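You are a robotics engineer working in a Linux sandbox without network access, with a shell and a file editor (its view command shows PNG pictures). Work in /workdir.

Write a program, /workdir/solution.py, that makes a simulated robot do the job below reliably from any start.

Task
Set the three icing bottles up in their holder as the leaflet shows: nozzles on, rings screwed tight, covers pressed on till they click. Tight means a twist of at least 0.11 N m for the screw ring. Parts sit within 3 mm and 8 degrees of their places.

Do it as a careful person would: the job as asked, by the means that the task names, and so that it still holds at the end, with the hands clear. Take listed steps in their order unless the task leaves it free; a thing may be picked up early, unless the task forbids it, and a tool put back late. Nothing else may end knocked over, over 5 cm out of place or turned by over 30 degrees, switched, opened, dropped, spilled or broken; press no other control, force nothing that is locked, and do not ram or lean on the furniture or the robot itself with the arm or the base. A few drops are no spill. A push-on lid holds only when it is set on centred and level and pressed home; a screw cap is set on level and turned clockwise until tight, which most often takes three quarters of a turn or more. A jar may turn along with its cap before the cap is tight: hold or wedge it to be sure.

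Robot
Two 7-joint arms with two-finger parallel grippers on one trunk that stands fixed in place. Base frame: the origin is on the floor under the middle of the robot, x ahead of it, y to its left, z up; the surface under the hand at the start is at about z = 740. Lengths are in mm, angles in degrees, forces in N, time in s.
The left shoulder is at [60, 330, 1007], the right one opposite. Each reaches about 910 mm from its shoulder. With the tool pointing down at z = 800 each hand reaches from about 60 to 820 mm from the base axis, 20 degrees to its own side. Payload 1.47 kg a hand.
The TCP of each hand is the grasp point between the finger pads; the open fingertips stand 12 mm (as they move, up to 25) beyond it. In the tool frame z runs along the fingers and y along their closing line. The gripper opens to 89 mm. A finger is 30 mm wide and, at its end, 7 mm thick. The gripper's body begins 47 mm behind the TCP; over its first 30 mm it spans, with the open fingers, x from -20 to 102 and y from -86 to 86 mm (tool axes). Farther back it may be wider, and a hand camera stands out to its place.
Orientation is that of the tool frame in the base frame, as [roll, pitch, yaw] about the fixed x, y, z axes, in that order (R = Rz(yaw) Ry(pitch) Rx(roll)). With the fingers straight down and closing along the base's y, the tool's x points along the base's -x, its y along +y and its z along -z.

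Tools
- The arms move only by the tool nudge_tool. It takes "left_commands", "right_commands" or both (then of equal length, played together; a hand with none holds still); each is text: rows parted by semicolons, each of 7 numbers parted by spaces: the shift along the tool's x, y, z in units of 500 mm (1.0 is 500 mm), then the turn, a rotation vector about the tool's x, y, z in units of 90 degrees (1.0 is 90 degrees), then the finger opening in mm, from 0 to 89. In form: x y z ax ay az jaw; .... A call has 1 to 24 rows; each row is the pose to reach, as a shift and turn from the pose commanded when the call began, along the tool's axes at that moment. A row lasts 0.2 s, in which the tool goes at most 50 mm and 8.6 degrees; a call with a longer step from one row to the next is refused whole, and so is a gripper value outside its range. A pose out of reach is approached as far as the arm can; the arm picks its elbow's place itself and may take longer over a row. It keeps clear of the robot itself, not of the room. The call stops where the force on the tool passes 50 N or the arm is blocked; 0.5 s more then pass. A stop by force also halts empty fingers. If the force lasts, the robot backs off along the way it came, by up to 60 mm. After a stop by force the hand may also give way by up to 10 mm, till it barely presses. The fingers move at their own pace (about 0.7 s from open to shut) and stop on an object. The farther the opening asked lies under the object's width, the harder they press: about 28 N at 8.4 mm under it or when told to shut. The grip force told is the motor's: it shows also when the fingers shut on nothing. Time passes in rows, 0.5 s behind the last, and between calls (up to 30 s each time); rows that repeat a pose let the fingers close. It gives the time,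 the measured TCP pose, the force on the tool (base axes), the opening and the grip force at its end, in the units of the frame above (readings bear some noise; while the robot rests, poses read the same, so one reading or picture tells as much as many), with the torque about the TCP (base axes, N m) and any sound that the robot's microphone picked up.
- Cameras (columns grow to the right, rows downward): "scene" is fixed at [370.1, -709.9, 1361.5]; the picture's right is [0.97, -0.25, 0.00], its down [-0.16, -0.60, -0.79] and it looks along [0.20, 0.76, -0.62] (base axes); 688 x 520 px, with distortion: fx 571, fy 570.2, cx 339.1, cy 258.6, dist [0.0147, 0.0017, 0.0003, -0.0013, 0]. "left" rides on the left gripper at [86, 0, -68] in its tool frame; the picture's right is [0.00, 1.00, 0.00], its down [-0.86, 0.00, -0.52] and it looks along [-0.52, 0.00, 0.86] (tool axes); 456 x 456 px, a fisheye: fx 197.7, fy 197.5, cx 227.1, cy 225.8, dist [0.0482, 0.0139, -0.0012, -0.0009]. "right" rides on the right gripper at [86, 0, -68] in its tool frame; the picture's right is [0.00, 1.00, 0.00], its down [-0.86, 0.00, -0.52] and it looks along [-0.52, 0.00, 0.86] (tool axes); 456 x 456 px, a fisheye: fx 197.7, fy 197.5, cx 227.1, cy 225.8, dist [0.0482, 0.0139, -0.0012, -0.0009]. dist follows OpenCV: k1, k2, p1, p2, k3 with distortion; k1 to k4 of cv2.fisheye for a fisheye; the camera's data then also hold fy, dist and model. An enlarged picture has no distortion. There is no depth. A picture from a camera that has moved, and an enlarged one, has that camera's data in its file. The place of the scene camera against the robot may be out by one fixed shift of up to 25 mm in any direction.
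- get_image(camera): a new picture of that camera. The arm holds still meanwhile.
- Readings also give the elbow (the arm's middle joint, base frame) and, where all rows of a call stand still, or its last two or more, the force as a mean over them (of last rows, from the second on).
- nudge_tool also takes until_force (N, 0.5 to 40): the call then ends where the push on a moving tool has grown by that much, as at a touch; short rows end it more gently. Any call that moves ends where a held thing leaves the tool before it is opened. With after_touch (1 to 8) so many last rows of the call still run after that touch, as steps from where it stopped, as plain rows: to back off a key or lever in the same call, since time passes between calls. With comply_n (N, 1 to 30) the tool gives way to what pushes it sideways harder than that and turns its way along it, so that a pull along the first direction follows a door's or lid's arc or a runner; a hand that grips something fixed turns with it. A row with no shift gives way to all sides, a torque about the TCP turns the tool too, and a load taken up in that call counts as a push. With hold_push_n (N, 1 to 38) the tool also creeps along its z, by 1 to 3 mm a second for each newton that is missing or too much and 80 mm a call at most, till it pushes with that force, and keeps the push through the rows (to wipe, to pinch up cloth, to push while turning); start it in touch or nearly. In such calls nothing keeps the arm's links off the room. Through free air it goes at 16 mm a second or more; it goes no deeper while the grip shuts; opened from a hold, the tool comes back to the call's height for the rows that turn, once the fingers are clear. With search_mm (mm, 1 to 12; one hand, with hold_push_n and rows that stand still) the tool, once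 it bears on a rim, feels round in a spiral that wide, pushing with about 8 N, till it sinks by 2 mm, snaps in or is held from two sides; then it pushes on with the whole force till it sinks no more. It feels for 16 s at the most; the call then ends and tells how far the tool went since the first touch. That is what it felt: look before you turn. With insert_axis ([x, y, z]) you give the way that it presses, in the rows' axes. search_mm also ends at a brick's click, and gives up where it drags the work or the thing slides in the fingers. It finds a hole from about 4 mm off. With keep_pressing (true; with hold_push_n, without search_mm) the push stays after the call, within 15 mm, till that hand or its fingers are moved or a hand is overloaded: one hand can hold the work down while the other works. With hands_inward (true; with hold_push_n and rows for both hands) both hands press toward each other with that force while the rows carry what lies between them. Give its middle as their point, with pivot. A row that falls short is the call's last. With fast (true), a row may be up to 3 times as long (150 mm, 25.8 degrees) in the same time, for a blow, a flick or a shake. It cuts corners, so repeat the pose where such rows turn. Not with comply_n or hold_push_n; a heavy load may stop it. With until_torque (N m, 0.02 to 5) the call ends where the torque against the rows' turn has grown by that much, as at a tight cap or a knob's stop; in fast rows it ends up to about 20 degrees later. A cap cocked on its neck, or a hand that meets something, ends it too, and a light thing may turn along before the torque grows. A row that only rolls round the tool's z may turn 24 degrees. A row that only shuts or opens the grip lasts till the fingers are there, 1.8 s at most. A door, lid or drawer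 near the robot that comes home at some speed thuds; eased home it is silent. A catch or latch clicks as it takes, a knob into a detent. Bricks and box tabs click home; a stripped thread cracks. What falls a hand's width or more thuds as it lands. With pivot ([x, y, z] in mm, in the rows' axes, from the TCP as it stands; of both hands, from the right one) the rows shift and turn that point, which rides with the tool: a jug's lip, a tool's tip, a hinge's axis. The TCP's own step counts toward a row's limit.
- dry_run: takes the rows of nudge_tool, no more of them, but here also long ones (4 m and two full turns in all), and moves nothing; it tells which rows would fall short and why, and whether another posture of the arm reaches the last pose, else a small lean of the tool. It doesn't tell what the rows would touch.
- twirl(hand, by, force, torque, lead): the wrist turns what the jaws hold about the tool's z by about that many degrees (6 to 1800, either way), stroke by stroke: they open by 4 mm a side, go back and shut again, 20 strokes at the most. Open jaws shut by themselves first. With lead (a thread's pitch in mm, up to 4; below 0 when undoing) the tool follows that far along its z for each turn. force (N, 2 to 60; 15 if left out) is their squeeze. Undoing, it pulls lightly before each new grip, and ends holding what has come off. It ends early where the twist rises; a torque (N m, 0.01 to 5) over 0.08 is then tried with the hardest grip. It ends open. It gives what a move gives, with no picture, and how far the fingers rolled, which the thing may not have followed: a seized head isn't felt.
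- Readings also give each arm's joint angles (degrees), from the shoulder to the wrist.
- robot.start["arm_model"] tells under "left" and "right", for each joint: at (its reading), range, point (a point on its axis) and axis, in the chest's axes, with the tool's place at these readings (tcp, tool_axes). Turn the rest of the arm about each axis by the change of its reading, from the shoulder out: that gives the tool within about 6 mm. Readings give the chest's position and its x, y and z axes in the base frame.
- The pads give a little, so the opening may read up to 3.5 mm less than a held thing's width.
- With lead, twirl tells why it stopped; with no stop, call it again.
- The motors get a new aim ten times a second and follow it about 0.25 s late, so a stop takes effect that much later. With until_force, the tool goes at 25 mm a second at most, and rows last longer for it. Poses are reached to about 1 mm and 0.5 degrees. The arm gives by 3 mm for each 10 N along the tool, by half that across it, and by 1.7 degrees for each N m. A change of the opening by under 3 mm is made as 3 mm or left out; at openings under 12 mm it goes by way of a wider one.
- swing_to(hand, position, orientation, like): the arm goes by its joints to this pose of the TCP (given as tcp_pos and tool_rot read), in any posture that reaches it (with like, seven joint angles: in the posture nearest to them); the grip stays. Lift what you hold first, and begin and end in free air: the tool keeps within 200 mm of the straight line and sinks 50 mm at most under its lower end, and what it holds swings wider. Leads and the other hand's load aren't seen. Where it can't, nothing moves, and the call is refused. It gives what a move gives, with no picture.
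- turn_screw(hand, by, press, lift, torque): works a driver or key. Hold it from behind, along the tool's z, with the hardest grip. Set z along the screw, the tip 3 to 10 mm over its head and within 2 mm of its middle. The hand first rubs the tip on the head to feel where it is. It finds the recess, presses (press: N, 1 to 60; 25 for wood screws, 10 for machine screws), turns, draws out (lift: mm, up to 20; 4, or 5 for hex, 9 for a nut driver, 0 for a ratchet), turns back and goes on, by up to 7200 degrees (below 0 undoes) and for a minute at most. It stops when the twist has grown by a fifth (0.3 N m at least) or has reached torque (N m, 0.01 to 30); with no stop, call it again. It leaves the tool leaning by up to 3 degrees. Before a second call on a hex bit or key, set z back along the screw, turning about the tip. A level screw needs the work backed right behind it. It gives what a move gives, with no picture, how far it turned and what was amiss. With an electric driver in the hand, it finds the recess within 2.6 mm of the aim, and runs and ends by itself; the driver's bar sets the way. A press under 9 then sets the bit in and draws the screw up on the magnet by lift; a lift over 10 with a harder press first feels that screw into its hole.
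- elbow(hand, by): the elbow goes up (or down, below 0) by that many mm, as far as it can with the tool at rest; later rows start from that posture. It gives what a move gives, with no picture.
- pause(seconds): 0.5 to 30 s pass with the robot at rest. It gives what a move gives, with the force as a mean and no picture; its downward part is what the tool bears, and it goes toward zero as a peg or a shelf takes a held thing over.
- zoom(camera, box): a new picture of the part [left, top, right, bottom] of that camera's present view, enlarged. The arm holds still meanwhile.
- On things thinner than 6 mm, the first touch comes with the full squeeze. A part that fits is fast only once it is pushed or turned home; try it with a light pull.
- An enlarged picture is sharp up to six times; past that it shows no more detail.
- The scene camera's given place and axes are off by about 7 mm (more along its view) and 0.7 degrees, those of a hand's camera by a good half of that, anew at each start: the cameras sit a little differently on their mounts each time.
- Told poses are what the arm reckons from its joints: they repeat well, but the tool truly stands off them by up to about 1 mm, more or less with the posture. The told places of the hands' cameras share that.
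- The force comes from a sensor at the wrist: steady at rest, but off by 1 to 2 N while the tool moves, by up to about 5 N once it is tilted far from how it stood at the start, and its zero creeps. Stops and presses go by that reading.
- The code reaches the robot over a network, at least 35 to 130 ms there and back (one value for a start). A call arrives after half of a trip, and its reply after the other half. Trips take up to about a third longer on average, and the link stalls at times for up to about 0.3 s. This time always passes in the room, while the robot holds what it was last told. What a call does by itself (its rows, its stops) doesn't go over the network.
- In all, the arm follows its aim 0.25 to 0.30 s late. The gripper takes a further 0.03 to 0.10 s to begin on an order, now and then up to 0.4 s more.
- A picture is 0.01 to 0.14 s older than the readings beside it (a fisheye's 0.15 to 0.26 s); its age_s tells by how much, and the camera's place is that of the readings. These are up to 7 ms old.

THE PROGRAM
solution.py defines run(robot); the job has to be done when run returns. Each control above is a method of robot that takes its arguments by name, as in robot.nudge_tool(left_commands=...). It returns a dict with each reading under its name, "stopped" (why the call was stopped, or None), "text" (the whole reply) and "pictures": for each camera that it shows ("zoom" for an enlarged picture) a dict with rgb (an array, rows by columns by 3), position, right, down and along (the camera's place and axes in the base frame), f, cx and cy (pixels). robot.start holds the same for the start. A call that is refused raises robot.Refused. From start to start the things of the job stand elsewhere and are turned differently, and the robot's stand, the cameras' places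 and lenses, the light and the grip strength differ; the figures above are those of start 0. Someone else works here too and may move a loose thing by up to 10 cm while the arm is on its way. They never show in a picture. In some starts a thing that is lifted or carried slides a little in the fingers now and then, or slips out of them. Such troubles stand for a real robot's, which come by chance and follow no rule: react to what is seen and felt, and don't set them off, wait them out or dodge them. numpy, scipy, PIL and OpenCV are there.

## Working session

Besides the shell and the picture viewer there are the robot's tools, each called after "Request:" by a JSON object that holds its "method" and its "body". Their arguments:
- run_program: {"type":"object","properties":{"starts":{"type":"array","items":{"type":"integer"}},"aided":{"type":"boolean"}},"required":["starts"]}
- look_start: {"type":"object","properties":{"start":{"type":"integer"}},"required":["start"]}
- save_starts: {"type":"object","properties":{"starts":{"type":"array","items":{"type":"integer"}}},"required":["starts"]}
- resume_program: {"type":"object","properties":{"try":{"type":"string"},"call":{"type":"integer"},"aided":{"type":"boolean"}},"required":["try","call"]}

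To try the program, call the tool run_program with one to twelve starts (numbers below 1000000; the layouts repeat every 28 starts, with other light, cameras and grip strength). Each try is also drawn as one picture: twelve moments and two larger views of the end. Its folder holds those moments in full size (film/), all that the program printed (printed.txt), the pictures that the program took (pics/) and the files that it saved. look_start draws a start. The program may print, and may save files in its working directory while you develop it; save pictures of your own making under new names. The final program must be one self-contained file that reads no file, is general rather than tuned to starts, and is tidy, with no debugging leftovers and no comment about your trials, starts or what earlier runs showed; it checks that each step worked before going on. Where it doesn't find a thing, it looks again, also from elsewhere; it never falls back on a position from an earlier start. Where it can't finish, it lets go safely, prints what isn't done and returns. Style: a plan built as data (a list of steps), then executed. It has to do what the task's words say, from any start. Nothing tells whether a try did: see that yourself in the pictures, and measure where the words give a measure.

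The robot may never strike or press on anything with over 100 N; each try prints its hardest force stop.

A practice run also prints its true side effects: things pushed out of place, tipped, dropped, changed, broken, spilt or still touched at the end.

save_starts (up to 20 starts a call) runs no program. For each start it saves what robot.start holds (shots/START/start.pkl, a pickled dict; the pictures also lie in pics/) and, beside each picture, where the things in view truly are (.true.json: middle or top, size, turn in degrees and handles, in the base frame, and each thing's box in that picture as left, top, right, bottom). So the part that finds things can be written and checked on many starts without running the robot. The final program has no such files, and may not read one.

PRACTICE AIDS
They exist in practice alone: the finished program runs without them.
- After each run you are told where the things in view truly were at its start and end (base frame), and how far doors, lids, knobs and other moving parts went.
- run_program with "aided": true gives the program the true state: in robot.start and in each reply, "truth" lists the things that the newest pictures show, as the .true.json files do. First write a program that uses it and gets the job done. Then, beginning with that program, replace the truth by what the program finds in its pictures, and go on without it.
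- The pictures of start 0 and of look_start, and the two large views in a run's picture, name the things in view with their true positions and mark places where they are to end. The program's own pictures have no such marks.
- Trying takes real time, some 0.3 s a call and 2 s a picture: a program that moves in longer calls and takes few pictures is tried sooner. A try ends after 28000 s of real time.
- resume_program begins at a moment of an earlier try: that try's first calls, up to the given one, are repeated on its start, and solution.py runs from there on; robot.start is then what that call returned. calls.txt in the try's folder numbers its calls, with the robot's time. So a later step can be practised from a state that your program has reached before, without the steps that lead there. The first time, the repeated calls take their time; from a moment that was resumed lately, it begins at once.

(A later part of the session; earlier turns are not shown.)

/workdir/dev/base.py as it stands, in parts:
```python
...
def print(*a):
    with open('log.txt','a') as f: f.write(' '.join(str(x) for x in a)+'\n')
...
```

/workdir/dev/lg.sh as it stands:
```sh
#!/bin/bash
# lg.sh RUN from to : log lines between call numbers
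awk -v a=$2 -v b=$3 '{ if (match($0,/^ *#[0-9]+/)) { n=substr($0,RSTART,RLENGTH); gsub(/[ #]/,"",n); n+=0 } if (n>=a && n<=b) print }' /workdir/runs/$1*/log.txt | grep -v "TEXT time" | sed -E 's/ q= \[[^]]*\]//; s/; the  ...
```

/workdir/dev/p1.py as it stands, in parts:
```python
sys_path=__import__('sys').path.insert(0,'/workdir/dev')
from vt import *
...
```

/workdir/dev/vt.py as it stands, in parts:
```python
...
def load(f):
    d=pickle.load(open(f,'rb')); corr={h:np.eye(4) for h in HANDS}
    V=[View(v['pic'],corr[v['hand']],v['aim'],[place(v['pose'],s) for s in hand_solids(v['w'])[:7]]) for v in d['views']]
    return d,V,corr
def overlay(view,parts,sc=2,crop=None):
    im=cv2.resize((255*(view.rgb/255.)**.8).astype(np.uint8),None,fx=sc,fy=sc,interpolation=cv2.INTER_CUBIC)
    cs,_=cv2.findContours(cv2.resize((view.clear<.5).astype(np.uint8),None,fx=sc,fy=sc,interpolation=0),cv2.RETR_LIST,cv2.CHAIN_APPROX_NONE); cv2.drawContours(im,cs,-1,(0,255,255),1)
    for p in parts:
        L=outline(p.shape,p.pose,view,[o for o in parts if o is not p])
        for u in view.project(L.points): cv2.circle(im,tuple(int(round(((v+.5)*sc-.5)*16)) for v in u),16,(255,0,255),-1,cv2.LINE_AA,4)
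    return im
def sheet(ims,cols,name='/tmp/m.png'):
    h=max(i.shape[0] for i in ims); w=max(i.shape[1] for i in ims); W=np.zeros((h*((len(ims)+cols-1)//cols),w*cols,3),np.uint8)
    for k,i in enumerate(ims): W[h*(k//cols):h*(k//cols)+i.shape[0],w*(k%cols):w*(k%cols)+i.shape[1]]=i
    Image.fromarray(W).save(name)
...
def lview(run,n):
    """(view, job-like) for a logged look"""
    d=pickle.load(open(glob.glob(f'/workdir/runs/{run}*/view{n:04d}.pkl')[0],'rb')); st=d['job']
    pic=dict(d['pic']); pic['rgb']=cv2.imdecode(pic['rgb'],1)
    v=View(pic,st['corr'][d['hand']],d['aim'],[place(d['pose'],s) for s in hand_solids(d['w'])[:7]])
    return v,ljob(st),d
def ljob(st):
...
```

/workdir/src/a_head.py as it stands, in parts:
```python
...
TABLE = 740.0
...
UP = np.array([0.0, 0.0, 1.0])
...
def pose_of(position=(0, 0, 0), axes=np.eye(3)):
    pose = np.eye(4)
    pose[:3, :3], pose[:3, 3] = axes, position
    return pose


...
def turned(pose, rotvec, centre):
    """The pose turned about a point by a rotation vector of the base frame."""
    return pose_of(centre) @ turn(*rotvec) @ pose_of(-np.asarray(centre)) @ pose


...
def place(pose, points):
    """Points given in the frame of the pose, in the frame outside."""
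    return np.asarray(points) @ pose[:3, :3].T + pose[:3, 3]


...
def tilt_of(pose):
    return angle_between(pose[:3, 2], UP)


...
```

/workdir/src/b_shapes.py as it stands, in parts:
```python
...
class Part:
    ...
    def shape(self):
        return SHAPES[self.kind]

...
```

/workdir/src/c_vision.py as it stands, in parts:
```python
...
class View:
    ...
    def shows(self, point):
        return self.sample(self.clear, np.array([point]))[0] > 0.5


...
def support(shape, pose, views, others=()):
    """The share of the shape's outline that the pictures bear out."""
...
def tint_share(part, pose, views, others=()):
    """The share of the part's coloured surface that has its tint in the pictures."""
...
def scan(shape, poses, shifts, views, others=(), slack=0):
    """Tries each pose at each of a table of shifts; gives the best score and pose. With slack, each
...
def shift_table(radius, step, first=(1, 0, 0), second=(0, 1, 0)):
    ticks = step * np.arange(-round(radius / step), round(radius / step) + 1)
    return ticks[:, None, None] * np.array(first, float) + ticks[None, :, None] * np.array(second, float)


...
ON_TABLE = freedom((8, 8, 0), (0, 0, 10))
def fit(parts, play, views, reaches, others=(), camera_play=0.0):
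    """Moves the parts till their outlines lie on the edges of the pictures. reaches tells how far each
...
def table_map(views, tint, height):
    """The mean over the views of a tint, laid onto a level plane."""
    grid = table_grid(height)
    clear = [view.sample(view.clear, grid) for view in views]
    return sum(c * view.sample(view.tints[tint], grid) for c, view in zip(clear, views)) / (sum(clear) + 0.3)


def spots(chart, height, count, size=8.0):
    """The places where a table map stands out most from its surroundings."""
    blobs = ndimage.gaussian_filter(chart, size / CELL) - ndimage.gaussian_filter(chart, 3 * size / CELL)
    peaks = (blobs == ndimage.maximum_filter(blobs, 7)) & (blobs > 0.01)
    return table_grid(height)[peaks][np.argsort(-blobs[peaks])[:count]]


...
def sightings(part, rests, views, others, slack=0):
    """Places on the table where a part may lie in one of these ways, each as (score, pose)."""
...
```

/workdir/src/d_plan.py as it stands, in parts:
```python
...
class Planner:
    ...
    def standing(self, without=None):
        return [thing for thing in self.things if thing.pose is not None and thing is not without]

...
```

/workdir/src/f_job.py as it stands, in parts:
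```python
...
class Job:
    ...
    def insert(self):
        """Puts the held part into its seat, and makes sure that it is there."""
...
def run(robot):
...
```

```bash
cd /workdir && dev/lg.sh 018_start11 26 44 | grep -v "^ *#" | head -40; grep -A14 "^-> survey" runs/018_start11/log.txt | grep -E "blue bottle|holder"; echo; dev/lg.sh 018_start8 133 135; dev/lg.sh 018_start8 161 163; grep -A14 "^-> survey" runs/018_start8/log.txt | grep -E "blue cover|blue ring"; echo; dev/lg.sh 018_start9 216 227
```

```text
  -> sits(blue bottle) False like=0.12 off=[-0.6,-0.3,0.0] err=[-105.3,50.9,6.0] ttilt=0
-> survey() 
      wooden holder ([642.2,18.2,755.0],0) m=False err=[0.2,-0.8,0.0] ttilt=0
      red bottle ([747.0,-33.9,791.0],0) m=False err=[-0.0,-0.9,0.0] ttilt=0
      round nozzle ([743.4,123.9,758.0],0) m=False err=[0.4,-1.1,0.0] ttilt=0
      red ring ([764.9,-102.6,752.5],0) m=False err=[-0.1,-0.6,-0.5] ttilt=0
      red cover ([499.2,-25.5,755.4],96) m=False err=[1.2,-0.5,-0.6] ttilt=96
      blue bottle ([887.7,466.4,762.0],90) m=False err=[213.7,264.4,-29.0] ttilt=0
      star nozzle ([532.3,257.9,758.5],0) m=False err=[0.3,-1.1,-0.5] ttilt=0
      blue ring ([547.7,128.1,752.5],0) m=False err=[0.7,-0.9,-0.5] ttilt=0
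      blue cover ([426.1,-43.8,755.4],96) m=False err=[1.1,-0.8,-0.6] ttilt=96
      green bottle ([474.1,73.9,791.0],0) m=False err=[1.1,-1.1,0.0] ttilt=0
      grass nozzle ([551.2,196.1,756.2],0) m=False err=[0.2,-0.9,0.2] ttilt=0
      green ring ([724.4,-241.5,752.5],0) m=False err=[0.4,0.5,-0.5] ttilt=0
      green cover ([532.0,-135.3,755.4],96) m=False err=[1.0,-0.3,-0.6] ttilt=96
== mount(red bottle) [call 26,t=30]
  -> route(red bottle) right cost=6 lean=24 direct=True
  take(red bottle) 
    reach(red bottle) 
      -> refind(red bottle) like=0.5 moved=[1.6,0.8,0.0] err=[1.6,-0.1,0.0] ttilt=0
      -> refind(round nozzle) like=0.38 moved=[1.9,-0.0,0.0] err=[2.3,-1.1,0.0] ttilt=0
      -> refind(red ring) like=0.47 moved=[2.0,1.3,0.0] err=[1.9,0.8,-0.5] ttilt=0
      -> refind(red bottle) like=0.6 moved=[-0.7,0.1,0.0] err=[0.8,-0.0,0.0] ttilt=0
    -> reach(red bottle) high by -0.3
  -> take(red bottle) err=[0.5,-0.0,0.0] ttilt=0 tilt=0.0 corr=[0.7,-3.3,-1.2]
  insert() 
    carry(35.0) 
      -> low_way(red bottle) [829,859,859,859]
      -> arm_clear(red bottle) True
    -> refit_held() sup=0.58 moved=[-0.0,-0.7,-1.0] tool=[-0.8,0.5,0.7] turn=[0.0,-0.0,0.0] err=[1.2,0.4,-0.2] ttilt=0
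    -> refind(wooden holder) like=0.68 moved=[-0.0,0.8,0.0] err=[0.2,0.0,0.0] ttilt=0
    -> lower(35.0) gap -0.7
    release() 
    -> sits(red bottle) True like=0.6 off=[0.8,1.3,0.0] err=[1.8,0.9,0.0] ttilt=0
== mount(blue bottle) [call 43,t=70]
    TROUBLE in route(blue bottle) no arm can bring the blue bottle to its place
  TROUBLE in mount(blue bottle) no arm can bring the blue bottle to its place
== recover() [call 43,t=70]
== survey() [call 43,t=70]
      wooden holder ([642.2, 18.2, 755.0], 0) m=False err=[0.2, -0.8, 0.0] ttilt=0
      blue bottle ([887.7, 466.4, 762.0], 90) m=False err=[213.7, 264.4, -29.0] ttilt=0
      wooden holder ([642.2, 18.2, 755.0], 0) m=False err=[1.2, -0.8, 0.0] ttilt=0
      blue bottle ([887.8, 464.5, 762.0], 90) m=False err=[213.8, 262.5, -29.0] ttilt=0
== mount(blue bottle) [call 68, t=122]
      wooden holder ([642.1, 18.8, 755.0], 0) m=False err=[1.1, -0.2, 0.0] ttilt=0
      blue bottle ([898.8, 452.5, 762.0], 90) m=False err=[224.8, 250.5, -29.0] ttilt=0
== mount(blue bottle) [call 93, t=174]
      wooden holder ([642.3, 18.1, 755.0], 0) m=False err=[1.3, -0.9, 0.0] ttilt=0
      blue bottle ([883.9, 465.4, 762.0], 90) m=False err=[209.9, 263.4, -29.0] ttilt=0
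== mount(blue bottle) [call 118, t=225]
      wooden holder ([642.1, 18.4, 755.0], 0) m=False err=[1.1, -0.6, 0.0] ttilt=0
      blue bottle ([674.8, 200.8, 791.0], 0) m=False err=[0.8, -1.2, 0.0] ttilt=0
== mount(blue bottle) [call 143, t=274]

    #133 look r r=61 px=0.28 age=0.245
    -> sits(grass nozzle) True like=0.6 off=[0.1,-0.4,0.0] err=[1.2,0.1,0.2] ttilt=0
== mount(red ring) [call 133,t=193]
  -> route(red ring) right cost=7 lean=12 direct=True
  take(red ring) 
    reach(red ring) 
      #134 196.3 swing r to=[532.6,-75.9,968.1] like=[30,5,0,113,-8,51,35]  p= [532.1,-75.4,968.6] [-179.9,-12.1,-0.2] F= [0.2,0.4,0.2] T= [-0.03,0.03,0.01] w= 35.6 0.0  
      #135 look r r=150 px=0.71 age=0.231
      -> refind(red ring) like=0.48 moved=[-0.0,-2.2,0.0] err=[0.1,-1.0,-0.5] ttilt=0
        TROUBLE in refind(blue cover) the blue cover is not where it was
      TROUBLE in reach(red ring) the blue cover is not where it was
    TROUBLE in take(red ring) the blue cover is not where it was
  TROUBLE in mount(red ring) the blue cover is not where it was
== recover() [call 135,t=196]
== survey() [call 135,t=196]
        #161 228.5 swing l to=[269.9,540.0,1010.0] like=[-45,-36,0,142,0,74,0]  p= [269.5,539.9,1010.0] [179.9,-0.1,45.2] F= [0.4,0.5,-0.3] T= [-0.08,0.05,0.0] w= 35.6 0.0  
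      #162 231.5 swing r to=[532.2,-77.4,968.1] like=[30,5,0,114,-8,51,35]  p= [532.4,-78.1,968.7] [-179.8,-11.9,-0.2] F= [-0.2,0.7,-0.1] T= [-0.08,-0.02,0.0] w= 35.6 0.1  
      #163 look r r=150 px=0.72 age=0.242
      -> refind(red ring) like=0.46 moved=[0.9,-1.3,0.0] err=[0.7,-1.7,-0.5] ttilt=0
        TROUBLE in refind(blue cover) the blue cover is not where it was
      TROUBLE in reach(red ring) the blue cover is not where it was
    TROUBLE in take(red ring) the blue cover is not where it was
  TROUBLE in mount(red ring) the blue cover is not where it was
== recover() [call 163,t=232]
== survey() [call 163,t=232]
      blue ring ([773.2, -14.1, 752.5], 0) m=False err=[1.2, -0.1, -0.5] ttilt=0
      blue cover ([447.1, -45.5, 755.4], 96) m=False err=[0.1, 0.5, -0.6] ttilt=96
      blue ring ([773.1, -15.1, 752.5], 0) m=False err=[1.1, -1.1, -0.5] ttilt=0
      blue cover ([446.9, -45.3, 755.4], 96) m=False err=[-0.1, 0.7, -0.6] ttilt=96
      blue ring ([773.1, -15.2, 752.5], 0) m=False err=[1.1, -1.2, -0.5] ttilt=0
      blue cover ([446.8, -45.2, 755.4], 96) m=False err=[-0.2, 0.8, -0.6] ttilt=96
      blue ring ([766.6, 38.2, 752.5], 0) m=False err=[0.6, -0.8, -0.5] ttilt=0
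      blue cover ([445.9, -45.3, 755.4], 96) m=False err=[-1.1, 0.7, -0.6] ttilt=96
== mount(blue ring) [call 327, t=452]

      #216 329.1 nudge r n=13 d=[123.6,-229.4,-124.9] a=[0.0,0.4,45.0] j=0  p= [481.6,51.0,909.8] [-179.8,-0.3,0.0] F= [0.4,-0.1,-0.4] T= [0.01,0.06,0.01] w= 37.8 27.4  
      -> arm_clear(blue ring) True
      #217 329.9 nudge r n=1 d=[0.6,-0.3,-0.6] a=[0.1,-0.1,0.0] j=0  p= [481.7,52.0,910.9] [-179.8,-0.3,0.0] F= [0.3,0.0,-0.5] T= [0.0,0.05,0.0] w= 37.8 28.1  
    #218 look r r=70 px=0.34 age=0.206
    -> refit_held() sup=0.48 moved=[-0.7,-0.0,-0.1] tool=[-0.6,0.0,0.1] turn=[0.0,-0.5,0.0] err=[1.1,0.0,-0.0] ttilt=0
    -> refind(blue bottle) like=0.53 moved=[-1.0,1.6,0.0] err=[0.2,-0.1,0.0] ttilt=0
      #219 330.9 nudge r n=1 d=[-0.0,-0.9,0.5] a=[0.0,0.3,-0.0] j=0  p= [482.2,53.0,911.1] [-179.8,-0.3,0.0] F= [0.4,-0.1,-0.4] T= [0.0,0.07,0.01] w= 37.8 27.7  
      #220 336.1 nudge r n=24 d=[-0.8,0.3,56.6] a=[0.0,0.3,-0.0] j=0 {'until_force': 4} p= [482.2,52.9,861.3] [-179.6,-0.6,0.0] F= [0.6,0.0,0.4] T= [0.0,0.09,0.01] w= 37.8 27.2 STOP row 23 (right hand): touch; the 
    -> lower(52.0) gap 2.9
    release() 
      #221 337.1 nudge r n=1 d=[0.0,-0.0,0.0] a=[0.0,0.0,-0.0] j=52  p= [482.1,52.9,861.3] [-179.6,-0.6,0.0] F= [0.4,0.0,-0.3] T= [-0.01,0.06,0.01] w= 51.8 0.0  
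      #222 338.7 nudge r n=4 d=[1.1,-0.7,-104.5] a=[0.0,0.0,-0.0] j=52  p= [481.4,53.1,966.3] [-179.3,-0.9,0.0] F= [0.3,-0.2,-0.4] T= [0.03,0.04,0.01] w= 51.8 0.0  
    #223 look r r=63 px=0.29 age=0.202
    -> sits(blue ring) True like=0.34 off=[-1.6,0.0,-6.0] err=[-1.4,-0.1,-8.5] ttilt=5
== screw(blue ring) [call 223,t=339]
  -> sweep(blue ring) left cost=5 lean=0 angle=310
  reach(blue ring) 
    park() 
      #224 342.0 swing r to=[270.1,-540.0,1010.0] like=[-45,-36,0,142,0,74,0]  p= [268.9,-540.3,1009.7] [179.9,0.0,-45.0] F= [0.1,-0.1,-0.2] T= [0.01,0.02,0.01] w= 51.8 0.1  
    #225 345.8 swing l to=[480.6,52.9,965.5] like=[33,7,0,109,0,64,153]  p= [481.4,52.7,965.1] [180.0,0.2,119.9] F= [0.3,0.3,0.6] T= [-0.03,0.04,0.0] w= 34.6 0.0  
    #226 347.0 nudge l n=3 d=[0.9,-0.5,81.5] a=[-0.0,0.2,-0.1] j=52  p= [480.4,53.3,884.3] [-179.9,-0.2,120.0] F= [-0.2,-0.2,1.4] T= [0.02,-0.03,0.0] w= 51.5 0.1  
    #227 look l r=43 px=0.19 age=0.196
      TROUBLE in refind(blue ring) the blue ring is not where it was
    TROUBLE in reach(blue ring) the blue ring is not where it was
  TROUBLE in screw(blue ring) the blue ring is not where it was
== recover() [call 227,t=347]
== survey() [call 227,t=347]
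```

```bash
cd /workdir && cat > dev/sv.py <<'EOF'
"""sv.py cols scale run:n run:n ... -> /tmp/m.png with the believed outlines (suffix r = raw)"""
import sys; sys.path.insert(0,'/workdir/dev')
from vt import *
ims=[]
for a in sys.argv[3:]:
    if ':' in a: run,a=a.split(':'); run=run+'/../'+run if False else run
    v,job,d=lview(run,int(a.rstrip('r'))); im=overlay(v,[] if a.endswith('r') else job.planner.standing(),float(sys.argv[2]))
    cv2.putText(im,run[-7:]+':'+a,(5,20),0,.6,(255,255,0),2); ims.append(im)
sheet(ims,int(sys.argv[1]))
EOF
sed -i "s#/workdir/runs/{run}\*/view#/workdir/runs/{run}/view#" dev/vt.py; sed -i 's#runs/$1\*/log#runs/$1/log#' dev/lg.sh
python3 dev/sv.py 3 1.1 018_start4:92 018_start8:135 018_start9:223 227 018_start7:293 018_start4:56; ls runs/018_start11/view00[0-2]* | sed 's/.*view//;s/.pkl//' | tr '\n' ' '
```

```text
0003 0004 0006 0007 0009 0010 0012 0013 0016 0017 0019 0020 0022 0023 0025 0026 0028 
```

View /tmp/m.png

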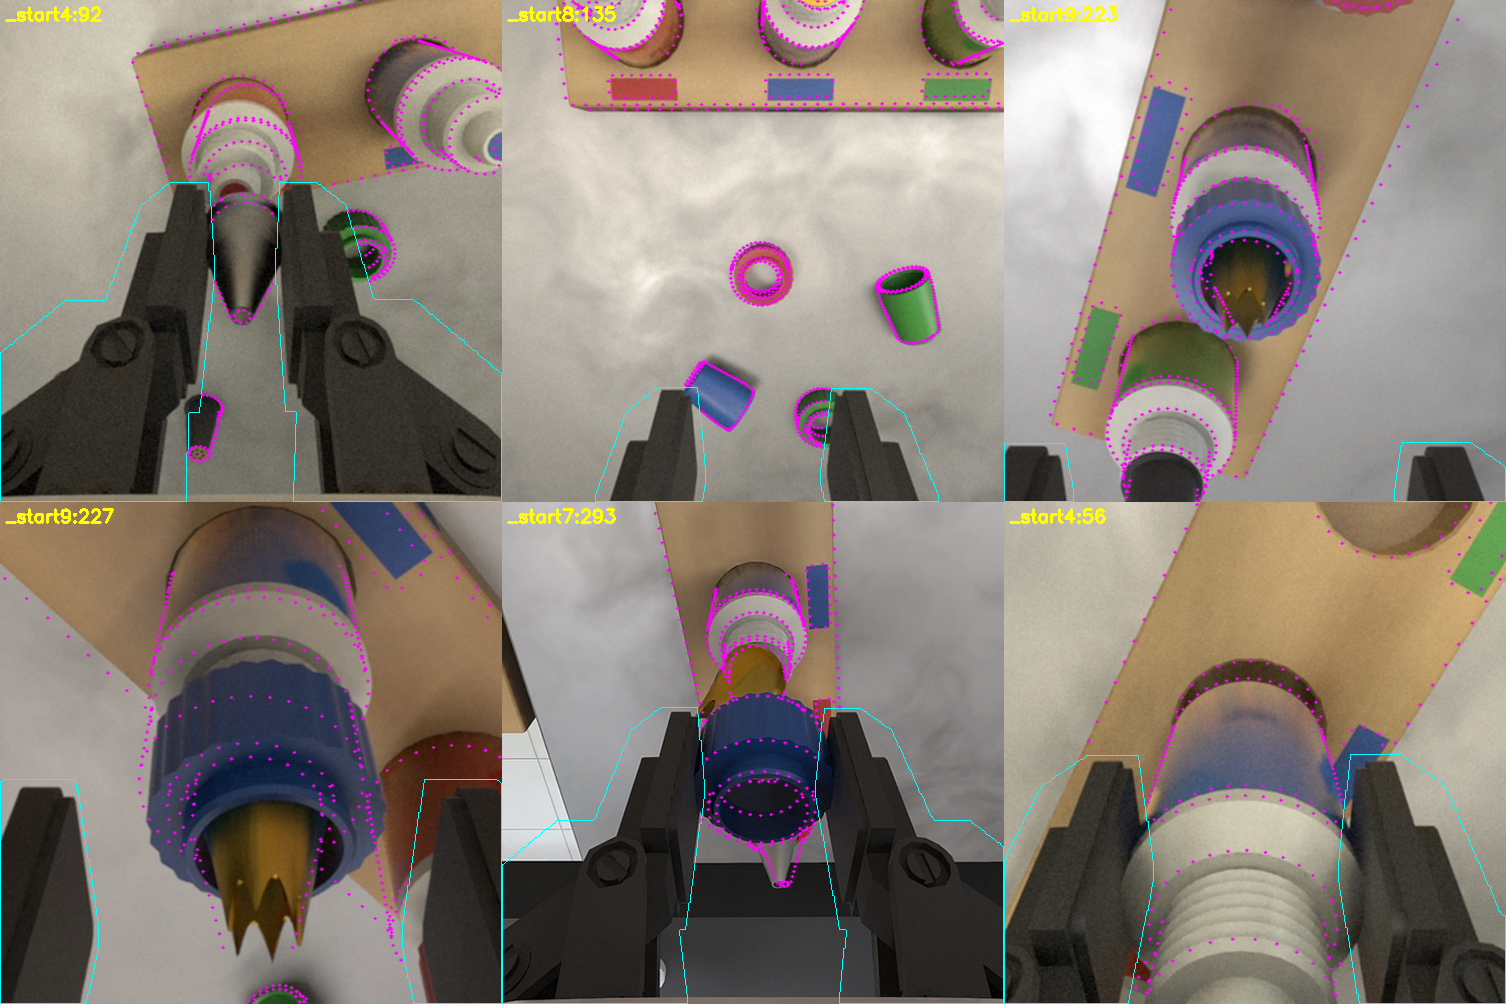

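```bash
cd /workdir && python3 - <<'EOF'
import pickle,glob
for f in sorted(glob.glob('runs/018_start7/view0[12]*')):
    d=pickle.load(open(f,'rb')); n=int(f[-8:-4])
    if n<165: continue
    print(n,[(t['centre'],t.get('tilt')) for t in d['truth'] if t['name'].startswith('star')],end='; ')
EOF
echo; dev/lg.sh 018_start7 180 190;  dev/lg.sh 018_start7 216 234
cat > /tmp/t.py <<'EOF'
import sys; sys.path.insert(0,'/workdir/dev')
from vt import *
v,job,d=lview('018_start8',135); p=job.parts['cover','blue']; o=job.planner.standing(p)
print('sup',support(p.shape,p.pose,[v],o))
poses=[turned(p.pose,a*UP,p.middle) for a in (-16,-8,0,8,16)]
for q in poses:
    s,r=scan(p.shape,[q],shift_table(14,1),[v],o); t=replace(p,pose=r); fit([t],ON_TABLE,[v],(2,1,.5,.3),o); print(round(s,3),(place(r,p.shape.middle)-p.middle).round(1),(t.middle-p.middle).round(1),support(p.shape,t.pose,[v],o))
V=[];corr=None
for n in (3,4,6,7,9,10,12,13,16,17,19,20,22,23,25,26):
    v,job,d=lview('018_start11',n); V.append((v,d['hand']))
job=ljob('018_start11/state0026.pkl')
for v,h in V: v.correction=job.rig.corrections[h]
V=[v for v,h in V]
p=job.parts['bottle','blue']; o=job.planner.standing(p)
for s,q in sightings(p,p.shape.rests,V,o): print(round(s,2),place(q,p.shape.middle).round(),tilt_of(q).round())
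q=pose_of((674.5,201,740)); print('true',support(p.shape,q,V,o),tint_share(p,q,V,o))
ch=table_map(V,'blue',TABLE+12); print(spots(ch,TABLE+12,30)[:,:2])
ims=[overlay(v,[],0.8) for v in V if v.shows(np.array([674,202,760.]))]
sheet(ims+[cv2.resize(np.dstack([(255*ch).astype(np.uint8)]*3),None,fx=1.6,fy=1.6)],4)
EOF
python3 /tmp/t.py
```

```text
166 [([777.0, -92.0, 759.0], 0)]; 171 [([777.0, -92.0, 759.0], 0)]; 174 [([777.0, -92.0, 759.0], 0)]; 176 [([777.0, -92.0, 759.0], 0)]; 180 [([777.0, -91.0, 759.0], 0)]; 184 [([521.0, 164.0, 876.0], 0)]; 189 [([520.0, 166.0, 857.0], 0)]; 192 [([520.0, 166.0, 857.0], 0)]; 194 [([520.0, 166.0, 857.0], 0)]; 198 [([520.0, 166.0, 857.0], 0)]; 202 [([520.0, 166.0, 857.0], 0)]; 207 [([520.0, 166.0, 857.0], 0)]; 210 [([520.0, 166.0, 857.0], 0)]; 212 [([520.0, 166.0, 857.0], 0)]; 216 [([520.0, 166.0, 857.0], 0)]; 220 [([520.0, 166.0, 857.0], 0)]; 227 [([520.0, 166.0, 857.0], 0)]; 231 [([520.0, 166.0, 857.0], 0)]; 271 [([520.0, 167.0, 857.0], 0)]; 283 [([520.0, 167.0, 857.0], 0)]; 285 [([520.0, 167.0, 857.0], 0)]; 289 [([520.0, 167.0, 857.0], 0)]; 293 [([522.0, 176.0, 860.0], 25)]; 298 [([520.0, 167.0, 857.0], 0)]; 
    #180 look r r=43 px=0.20 age=0.234
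  -> take(star nozzle) err=[1.3,-0.0,-0.5] ttilt=0 tilt=0.0 corr=[0.5,-1.9,3.5]
  insert() 
    carry(19.0) 
      -> low_way(star nozzle) [791,812,834,856,877,899]
      #181 250.8 nudge r n=1 d=[7.2,0.0,-16.5] a=[0.0,0.0,-0.0] j=0  p= [776.1,-91.4,790.3] [179.8,-23.7,0.3] F= [-0.2,0.0,0.3] T= [0.0,-0.04,-0.02] w= 21.5 23.9  
      #182 255.0 nudge r n=17 d=[-190.8,-256.7,-203.3] a=[12.1,0.0,-27.5] j=0  p= [518.2,166.3,898.3] [179.6,-23.7,30.4] F= [-0.2,0.3,0.1] T= [-0.04,-0.05,-0.03] w= 21.5 24.5  
      -> arm_clear(star nozzle) True
      #183 255.8 nudge r n=1 d=[-3.7,1.6,7.6] a=[0.3,-0.0,0.1] j=0  p= [519.6,164.3,889.9] [180.0,-24.1,30.3] F= [0.1,0.0,0.2] T= [0.0,0.0,-0.03] w= 21.5 23.6  
    #184 look r r=70 px=0.34 age=0.252
    -> refit_held() sup=0.46 moved=[0.5,0.0,-0.0] tool=[0.2,0.3,0.1] turn=[0.0,0.5,0.0] err=[0.9,1.3,-0.4] ttilt=0
    -> refind(blue bottle) like=0.55 moved=[1.3,0.9,0.0] err=[1.9,0.7,0.0] ttilt=0
      #185 256.8 nudge r n=1 d=[0.8,-1.2,0.4] a=[-0.1,-0.9,-0.1] j=0  p= [519.8,164.8,889.7] [180.0,-23.0,30.3] F= [0.0,0.0,0.3] T= [-0.02,-0.01,-0.02] w= 21.5 23.8  
      #186 259.6 nudge r n=10 d=[-8.5,-0.9,21.2] a=[-0.1,0.2,-0.1] j=0 {'until_force': 4} p= [520.0,166.4,871.0] [180.0,-23.0,30.3] F= [-0.3,-0.3,1.2] T= [-0.02,-0.04,-0.03] w= 21.5 24.0 STOP row 10 (right hand): touch; the 
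    -> lower(19.0) gap 0.1
    release() 
      #187 260.6 nudge r n=1 d=[0.0,0.0,-0.0] a=[-0.0,0.0,-0.0] j=36  p= [519.9,166.3,870.8] [180.0,-23.0,30.3] F= [-0.3,-0.1,0.3] T= [-0.01,-0.04,-0.03] w= 35.7 0.0  
      #188 261.8 nudge r n=3 d=[38.5,-0.0,-90.8] a=[-0.0,0.0,-0.0] j=36  p= [518.9,165.8,968.6] [180.0,-23.0,30.3] F= [0.1,0.3,0.2] T= [-0.07,0.0,-0.04] w= 35.7 0.1  
    #189 look r r=63 px=0.29 age=0.236
    -> sits(star nozzle) True like=0.64 off=[-0.5,0.1,-0.0] err=[1.4,0.8,-0.5] ttilt=0
== mount(grass nozzle) [call 189,t=262]
  -> route(grass nozzle) left cost=7 lean=12 direct=True
  take(grass nozzle) 
    reach(grass nozzle) 
      park() 
        #190 265.4 swing r to=[270.0,-539.9,1010.0] like=[-45,-36,0,142,0,74,0]  p= [269.5,-539.6,1010.2] [-179.9,0.1,-45.2] F= [-0.1,0.1,0.2] T= [-0.03,-0.05,-0.02] w= 35.7 0.1  
    #216 look r r=43 px=0.20 age=0.246
  -> take(red ring) err=[1.2,0.9,-0.5] ttilt=0 tilt=0.2 corr=[0.7,-1.8,3.1]
  insert() 
    carry(52.0) 
      -> low_way(red ring) [787,831,861,891,921]
      #217 298.7 nudge r n=1 d=[3.6,0.1,-17.3] a=[0.0,0.0,-0.0] j=0  p= [664.9,6.7,788.5] [179.8,-11.9,30.0] F= [0.1,0.1,0.7] T= [-0.03,0.0,-0.03] w= 38.0 23.9  
      #218 302.0 nudge r n=14 d=[-94.2,-242.4,-156.3] a=[3.1,0.2,-14.7] j=0  p= [435.6,153.8,921.2] [179.9,-11.8,45.0] F= [0.3,-0.4,0.3] T= [0.04,0.02,-0.01] w= 38.0 23.6  
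      -> arm_clear(red ring) True
      #219 302.8 nudge r n=1 d=[-0.8,-0.7,8.6] a=[-0.1,0.3,-0.0] j=0  p= [436.1,155.2,912.4] [179.7,-12.5,45.1] F= [-0.2,0.1,0.5] T= [-0.04,-0.02,-0.03] w= 38.0 24.1  
    #220 look r r=70 px=0.34 age=0.253
    -> refit_held() sup=0.52 moved=[-0.0,-0.1,-0.6] tool=[-0.1,0.1,0.6] turn=[0.1,-0.7,0.0] err=[1.0,0.9,-0.3] ttilt=1
    -> refind(red bottle) like=0.59 moved=[2.0,1.7,0.0] err=[2.5,1.2,0.0] ttilt=0
      #221 303.8 nudge r n=1 d=[2.1,0.1,-0.4] a=[0.0,0.3,0.0] j=0  p= [437.5,157.0,913.1] [179.7,-12.4,45.0] F= [0.1,0.2,0.4] T= [-0.05,0.0,-0.03] w= 38.0 23.8  
      #222 308.9 nudge r n=24 d=[-12.3,0.1,54.5] a=[0.0,0.4,-0.1] j=0 {'until_force': 4} p= [437.0,156.6,866.6] [-180.0,-12.8,45.0] F= [-0.5,0.1,0.2] T= [-0.05,-0.02,-0.02] w= 38.0 23.8 STOP row 23 (right hand): touch; the 
    -> lower(52.0) gap 5.4
    feel_in() 
      #223 326.5 nudge r n=2 d=[-0.0,0.0,0.0] a=[0.0,-0.0,-0.0] j=0 {'hold_push_n': 8,'search_mm': 4} p= [435.7,158.5,861.0] [179.9,-13.1,44.6] F= [-1.8,-2.1,8.6] T= [-0.15,-0.02,-0.05] w= 38.0 24.2  
    release() 
      #224 327.2 nudge r n=1 d=[0.8,0.0,-5.0] a=[0.0,0.0,-0.0] j=0  p= [434.8,158.0,861.3] [179.8,-13.1,45.5] F= [0.7,0.8,2.0] T= [0.08,-0.19,-0.03] w= 38.0 23.9  
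      #225 328.2 nudge r n=1 d=[0.0,0.0,0.0] a=[-0.0,-0.0,0.0] j=52  p= [434.3,157.2,860.3] [179.9,-13.1,45.5] F= [0.0,0.0,0.1] T= [-0.01,-0.02,-0.03] w= 51.9 0.1  
      #226 329.8 nudge r n=4 d=[24.5,0.2,-105.2] a=[0.0,-0.0,0.0] j=52  p= [435.0,157.7,968.4] [179.9,-12.9,45.5] F= [-0.4,-0.3,0.6] T= [0.0,-0.06,-0.04] w= 51.9 0.1  
    #227 look r r=63 px=0.28 age=0.239
    -> sits(red ring) True like=0.54 off=[-3.2,0.4,0.0] err=[1.2,0.6,-0.5] ttilt=0
== screw(red ring) [call 227,t=330]
  -> sweep(red ring) left cost=5 lean=0 angle=310
  reach(red ring) 
    park() 
      #228 333.1 swing r to=[270.0,-539.9,1010.0] like=[-45,-36,0,142,0,74,0]  p= [269.0,-539.9,1010.4] [179.9,0.0,-45.0] F= [0.1,-0.2,0.5] T= [0.02,0.0,-0.03] w= 51.9 0.1  
    #229 337.7 swing l to=[435.2,157.6,965.5] like=[25,-10,0,129,0,62,155]  p= [435.2,157.7,965.2] [-179.9,-0.1,129.9] F= [-0.1,0.4,0.3] T= [-0.04,0.0,0.01] w= 35.7 0.1  
    #230 338.9 nudge l n=3 d=[-0.2,0.1,57.6] a=[-0.1,-0.1,-0.1] j=52  p= [435.4,158.1,907.5] [-180.0,0.1,129.9] F= [0.0,0.3,0.0] T= [-0.04,-0.01,0.02] w= 51.6 0.1  
    #231 look l r=43 px=0.19 age=0.214
    -> refind(red ring) like=0.55 moved=[0.4,-1.2,0.0] err=[1.6,-0.5,-0.5] ttilt=0
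    #232 339.8 nudge l n=1 d=[-1.4,-0.9,-0.0] a=[-0.0,0.1,-0.1] j=52  p= [436.1,156.0,907.9] [179.9,0.1,130.4] F= [-0.1,0.2,0.1] T= [-0.04,-0.02,0.01] w= 51.6 0.1  
    #233 342.6 nudge l n=11 d=[0.8,-0.2,49.5] a=[0.1,0.1,0.4] j=52 {'until_force': 6} p= [435.2,156.5,858.1] [-180.0,0.0,129.9] F= [0.0,0.8,0.3] T= [-0.12,-0.01,0.01] w= 51.6 0.1  
  -> reach(red ring) high by -0.3
  #234 343.9 nudge l n=1 d=[0.0,-0.0,-0.0] a=[-0.0,0.0,0.0] j=0  p= [435.1,156.4,858.3] [-180.0,0.0,129.9] F= [0.0,0.6,0.4] T= [-0.09,0.0,0.02] w= 37.7 23.1  
sup 0.32495384979629455
0.216 [ 4. -1.  0.] [ 2.9 -0.5  0. ] 0.21356592972894153
0.284 [ 0. -1.  0.] [-1.1 -0.8  0. ] 0.5525944553619867
0.387 [-1. -1.  0.] [-1.1 -0.8  0. ] 0.5569783364353453
0.394 [ 6. -5.  0.] [ 6.4 -5.   0. ] 0.4779914704246609
0.303 [ 4. -5.  0.] [ 6.  -4.9  0. ] 0.4562379886878003
0.07 [430. -52. 791.] 0.0
0.05 [446. -40. 762.] 90.0
0.13 [894. 439. 791.] 0.0
0.18 [888. 466. 762.] 90.0
0.09 [550. 134. 791.] 0.0
0.05 [566. 123. 762.] 90.0
0.1 [504. 403. 791.] 0.0
0.17 [497. 426. 762.] 90.0
0.1 [670. 400. 791.] 0.0
0.16 [668. 397. 762.] 90.0
0.03 [620.  -2. 791.] 0.0
0.05 [616.  18. 762.] 90.0
0.1 [678. 424. 791.] 0.0
0.14 [674. 427. 762.] 90.0
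true 0.5909423997153427 0.33115247
[[ 424.  -48.]
 [ 876.  456.]
 [ 544.  116.]
 [ 496.  404.]
 [ 668.  392.]
 [ 608.   16.]
 [ 688.  428.]
 [ 576.  400.]
 [ 604.  396.]
 [ 664.  196.]
 [ 864. -156.]
 [ 876.  -44.]
 [ 864.   12.]
 [ 488.  456.]
 [ 876.  104.]
 [ 876.  144.]]
```

View /tmp/m.png

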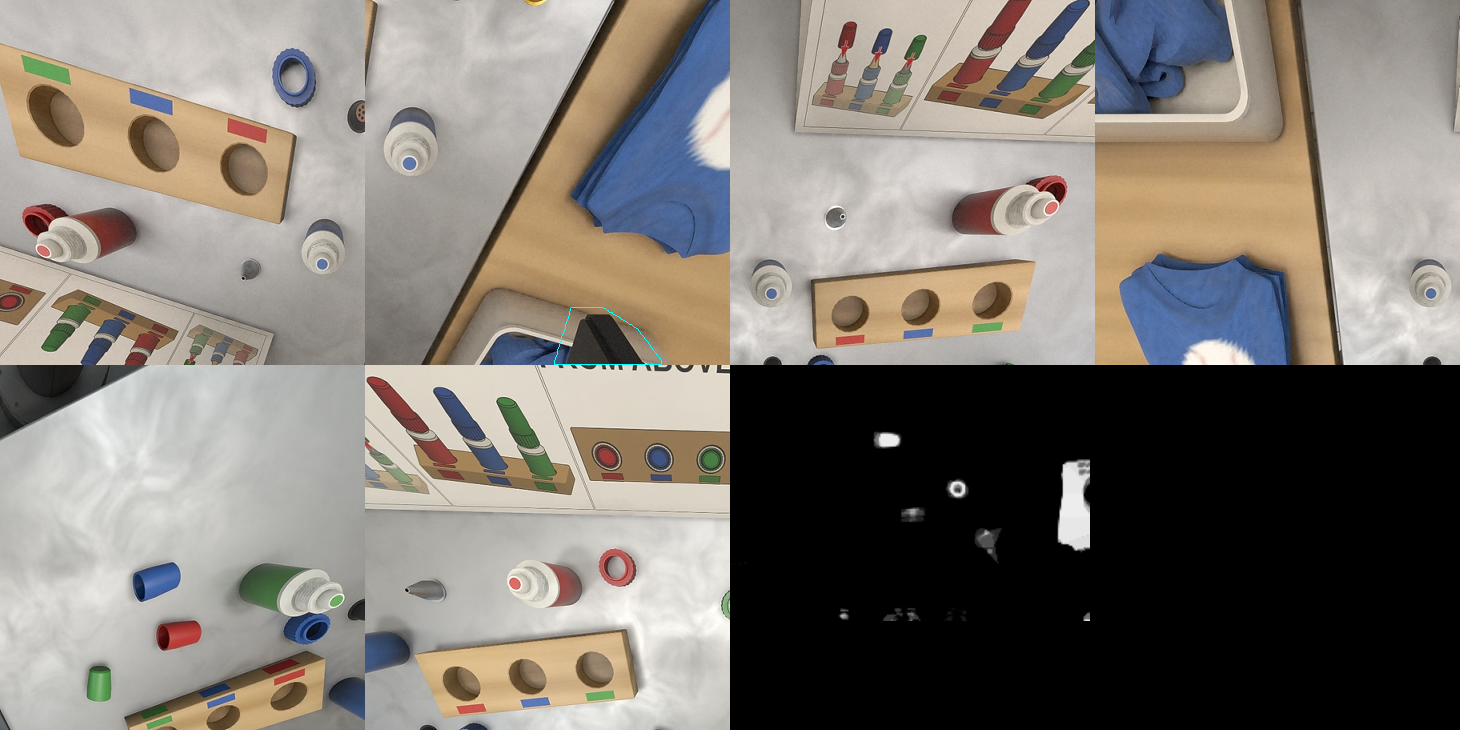

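```bash
cd /workdir && dev/lg.sh 018_start5 363 380 200 | grep -v "look"; echo; dev/lg.sh 018_start4 534 548 200| grep -v "look"; grep -h "TEXT" runs/018_start[457]/log.txt | sed 's/.*{/{/' | cut -c1-300 | head -12
```

```text
    -> refit_held() sup=0.38 moved=[0.1,0.2,0.2] tool=[-0.2,-0.4,-0.3] turn=[-0.1,-1.1,1.3] err=[0.6,-0.3,0.2] ttilt=1
    -> refind(red ring) like=0.52 moved=[0.4,-0.6,0.3] err=[-0.4,-2.1,0.3] ttilt=0
      #364 559.1 nudge l n=1 d=[-0.2,0.6,-0.9] a=[0.1,1.2,-1.3] j=0  p= [402.3,71.9,903.1] [-169.8,83.4,-139.7] F= [0.0,0.5,0.5] T= [-0.07,0.07,-0.08] w= 33.2 28.1  
      #365 563.0 nudge l n=18 d=[42.2,0.7,4.8] a=[-0.0,0.1,-0.0] j=0 {'until_force': 4} p= [402.8,71.5,869.3] [-169.5,83.4,-139.4] F= [-0.5,0.1,1.3] T= [-0.08,0.11,-0.06] w= 33.2 28.1 STOP row 17 (lef
    -> lower(39.0) gap 4.7
    feel_in() 
      #366 580.1 nudge l n=2 d=[0.0,0.0,0.0] a=[-0.0,0.0,0.0] j=0 {'hold_push_n': 8,'search_mm': 4} p= [403.5,72.2,868.7] [-167.7,83.7,-136.3] F= [-0.9,-0.3,8.4] T= [0.06,0.06,-0.1] w= 33.2 28.1  
    #367 580.9 nudge l n=1 d=[-4.9,-0.1,-0.7] a=[0.0,0.0,0.0] j=0  p= [403.4,73.4,869.8] [-171.3,83.3,-140.9] F= [-0.6,0.3,0.7] T= [-0.09,0.08,-0.1] w= 33.2 28.1  
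    #368 581.7 nudge l n=1 d=[-34.6,-0.6,-4.0] a=[0.0,-0.0,-0.0] j=0  p= [403.0,74.3,905.0] [-171.8,83.4,-141.4] F= [-0.3,0.6,0.8] T= [-0.09,0.09,-0.12] w= 33.2 27.9  
    -> refit_held() sup=0.48 moved=[0.3,-0.3,0.3] tool=[-0.2,-0.4,-0.8] turn=[0.0,-2.3,0.1] err=[1.7,-0.2,-0.1] ttilt=3
    -> refind(red ring) like=0.51 moved=[-0.2,0.4,0.6] err=[-1.7,-0.7,0.9] ttilt=0
      #370 582.7 nudge l n=1 d=[0.7,-1.1,-1.0] a=[-0.0,2.3,-0.3] j=0  p= [402.4,71.6,905.0] [-170.8,81.1,-140.3] F= [-0.4,0.3,0.8] T= [-0.09,0.1,-0.08] w= 33.2 27.9  
      #371 586.8 nudge l n=19 d=[42.9,2.0,7.4] a=[0.1,0.1,0.2] j=0 {'until_force': 4} p= [403.5,73.2,868.9] [-171.0,81.1,-140.5] F= [-0.5,0.6,0.7] T= [-0.11,0.08,-0.12] w= 33.2 27.5 STOP row 18 (left 
    -> lower(39.0) gap 3.5
    feel_in() 
      #372 604.0 nudge l n=2 d=[-0.0,0.0,-0.0] a=[-0.0,-0.0,-0.0] j=0 {'hold_push_n': 8,'search_mm': 4} p= [403.5,73.2,864.3] [-171.9,81.3,-141.8] F= [0.7,0.7,9.1] T= [-0.03,0.05,-0.1] w= 33.2 27.8  
      #373 604.8 nudge l n=1 d=[8.4,0.2,1.4] a=[0.0,-0.0,0.0] j=0  p= [405.0,73.7,861.1] [-169.7,82.1,-138.8] F= [-0.5,2.4,23.9] T= [0.26,-0.03,-0.11] w= 33.2 28.0  HEARD snap
    -> clicks(22) True
    release() 
      #374 605.6 nudge l n=1 d=[-14.2,-0.1,-1.8] a=[-0.0,0.0,-0.0] j=0  p= [403.1,74.9,865.8] [-171.4,81.1,-140.8] F= [-0.5,-0.1,-1.0] T= [-0.11,0.05,-0.09] w= 33.2 27.7  
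      #375 606.6 nudge l n=1 d=[0.0,0.0,0.0] a=[-0.0,-0.0,-0.0] j=47  p= [403.4,74.8,866.9] [-171.4,81.2,-140.8] F= [-0.4,0.7,1.0] T= [-0.11,0.11,-0.14] w= 47.3 0.0  
      #376 608.2 nudge l n=5 d=[-175.9,-4.1,-26.9] a=[-0.0,0.0,-0.0] j=47  p= [403.1,74.8,1044.7] [-171.7,81.1,-141.1] F= [-0.5,0.4,1.0] T= [-0.1,0.11,-0.11] w= 47.3 0.0  
== mount(blue cover) [call 377,t=608]
  -> route(blue cover) left cost=5 lean=12 direct=False
  take(blue cover) 
    reach(blue cover) 
      #378 622.0 swing l to=[701.7,48.3,980.0] like=[24,39,0,64,0,66,-1]  p= [702.4,48.5,979.5] [179.9,-11.8,-24.5] F= [0.1,0.0,-0.2] T= [0.0,0.01,0.0] w= 47.3 0.0  
      -> refind(blue cover) like=0.64 moved=[0.4,-0.9,0.0] err=[2.2,-0.1,-0.6] ttilt=96
      #380 624.5 nudge l n=5 d=[-34.2,0.7,165.1] a=[0.2,0.2,-0.3] j=47  p= [702.8,47.1,812.8] [-179.9,-12.3,-24.2] F= [-0.3,0.1,0.2] T= [-0.03,-0.03,-0.01] w= 47.3 0.0  

    -> refit_held() sup=0.44 moved=[0.7,-0.2,1.0] tool=[-1.1,0.0,0.5] turn=[-0.0,-0.3,0.1] err=[1.6,-0.2,-1.4] ttilt=1
    -> refind(green ring) like=0.38 moved=[-0.0,-0.1,-1.0] err=[-1.5,1.3,-1.0] ttilt=0
      #535 792.6 nudge r n=1 d=[2.9,0.3,-4.1] a=[0.0,0.4,-0.3] j=0  p= [639.2,-74.2,902.6] [175.8,83.4,160.5] F= [-0.8,-1.4,1.1] T= [0.08,0.13,0.22] w= 33.2 26.8  
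      #536 796.7 nudge r n=19 d=[43.2,-0.2,5.1] a=[0.0,0.0,-0.1] j=0 {'until_force': 4} p= [639.1,-73.8,868.1] [175.6,83.6,160.2] F= [-0.8,-1.6,1.7] T= [0.07,0.12,0.23] w= 33.2 26.9 STOP row 17 (right
    -> lower(39.0) gap 5.0
    feel_in() 
      #537 813.9 nudge r n=2 d=[-0.0,-0.0,-0.0] a=[-0.0,0.0,-0.0] j=0 {'hold_push_n': 8,'search_mm': 4} p= [637.6,-74.7,867.2] [176.2,84.0,160.7] F= [0.9,0.0,10.1] T= [0.01,-0.04,0.22] w= 33.2 26.8  
    #538 814.7 nudge r n=1 d=[-5.6,0.3,-0.4] a=[0.0,0.0,0.0] j=0  p= [636.1,-75.7,867.7] [177.9,83.3,162.5] F= [0.2,-0.7,3.6] T= [0.11,0.06,0.2] w= 33.2 27.0  
    #539 815.5 nudge r n=1 d=[-1.7,1.5,1.1] a=[0.1,-0.7,0.2] j=0  p= [636.9,-75.3,867.6] [175.6,83.7,159.7] F= [-1.1,-1.7,2.4] T= [0.09,0.11,0.26] w= 33.2 26.6  
    #540 816.3 nudge r n=1 d=[-34.6,0.3,-3.8] a=[0.0,-0.0,0.0] j=0  p= [637.5,-75.4,901.5] [177.4,83.8,161.5] F= [-0.5,-2.0,0.9] T= [0.07,0.07,0.28] w= 33.2 26.5  
    -> refit_held() sup=0.53 moved=[-0.5,0.6,0.4] tool=[-0.3,0.4,-1.3] turn=[0.0,-1.8,-0.1] err=[0.5,0.7,-2.1] ttilt=3
    -> refind(green ring) like=0.39 moved=[-0.4,-1.5,-1.2] err=[-0.9,-0.2,-2.1] ttilt=0
      #542 817.4 nudge r n=1 d=[0.3,-0.1,2.7] a=[-0.0,2.2,0.2] j=0  p= [639.5,-75.5,902.7] [176.2,81.8,160.4] F= [-0.6,-1.5,1.1] T= [0.08,0.13,0.22] w= 33.2 26.8  
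      #543 821.4 nudge r n=19 d=[44.2,-1.0,7.1] a=[0.1,0.2,-0.1] j=0 {'until_force': 4} p= [640.2,-76.1,867.9] [175.7,81.7,159.9] F= [-0.6,-1.8,1.1] T= [0.08,0.1,0.27] w= 33.2 27.0 STOP row 18 (right 
    -> lower(39.0) gap 6.0
    feel_in() 
      #544 839.0 nudge r n=2 d=[0.0,0.0,0.0] a=[-0.0,-0.0,-0.0] j=0 {'hold_push_n': 8,'search_mm': 4} p= [640.6,-75.9,863.3] [173.3,82.0,157.6] F= [0.1,-0.5,9.2] T= [0.06,0.06,0.22] w= 33.2 27.2  
      #545 839.8 nudge r n=1 d=[8.5,-0.0,1.2] a=[-0.0,-0.0,0.0] j=0  p= [641.9,-75.3,861.5] [172.2,82.7,156.3] F= [-2.3,-2.2,18.7] T= [-0.09,0.01,0.21] w= 33.2 27.3  HEARD snap
    -> clicks(22) True
    release() 
      #546 840.6 nudge r n=1 d=[-10.8,0.0,-1.5] a=[0.0,-0.0,-0.0] j=0  p= [639.5,-76.3,862.0] [173.3,81.9,157.7] F= [2.1,-0.3,3.4] T= [0.15,-0.05,0.24] w= 33.2 27.6  
      #547 842.0 nudge r n=1 d=[0.0,0.0,0.0] a=[0.0,0.0,-0.0] j=47  p= [638.5,-76.9,860.6] [175.2,81.6,159.5] F= [-0.2,-2.0,2.6] T= [0.11,0.14,0.22] w= 47.2 0.1  
      #548 843.7 nudge r n=5 d=[-182.2,2.2,-26.8] a=[0.0,0.0,-0.0] j=47  p= [638.8,-76.0,1045.1] [175.4,81.4,159.8] F= [-0.4,-1.5,1.0] T= [0.07,0.09,0.21] w= 47.2 0.1  
{'stopped': None, 'time': 107.6, "left joints allow a turn about the tool's z of": [160.0, -230.0], 'the left tool went since the first touch': [0.4, 0.3, 0.0]}
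{'stopped': None, 'time': 735.6, "right joints allow a turn about the tool's z of": [30.0, -320.0], 'the right tool went since the first touch': [2.7, 1.5, -3.6]}
{'stopped': None, 'time': 813.9, "right joints allow a turn about the tool's z of": [200.0, -150.0], 'the right tool went since the first touch': [-2.1, -0.9, -0.9]}
{'stopped': None, 'time': 839.0, "right joints allow a turn about the tool's z of": [200.0, -150.0], 'the right tool went since the first touch': [-0.1, -0.2, -0.1]}
{'stopped': None, 'time': 580.1, "left joints allow a turn about the tool's z of": [150.0, -190.0], 'the left tool went since the first touch': [0.4, 0.7, -0.4]}
{'stopped': None, 'time': 604.0, "left joints allow a turn about the tool's z of": [150.0, -190.0], 'the left tool went since the first touch': [-0.4, 0.5, -3.6]}
{'stopped': None, 'time': 682.4, "left joints allow a turn about the tool's z of": [80.0, -320.0], 'the left tool went since the first touch': [4.2, -2.4, -4.0]}
{'stopped': None, 'time': 326.5, "right joints allow a turn about the tool's z of": [200.0, -220.0], 'the right tool went since the first touch': [-1.3, 1.3, -0.7]}
{'stopped': 'stopped in row 2 (left hand): it sank and bears again, or is held from two sides; the commanded pose is now the measured one', 'time': 456.4, "left joints allow a turn about the tool's z of": [200.0, -160.0], 'the left tool went since the first touch': [1.3, 1.2, -39.2], 'stopped in row
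{'stopped': 'stopped in row 2 (left hand): it sank and bears again, or is held from two sides; the commanded pose is now the measured one', 'time': 693.1, "left joints allow a turn about the tool's z of": [150.0, -190.0], 'the left tool went since the first touch': [2.7, 3.4, -4.5], 'stopped in row 
{'stopped': None, 'time': 770.6, "right joints allow a turn about the tool's z of": [300.0, -90.0], 'the right tool went since the first touch': [0.5, -0.2, -0.5]}
```

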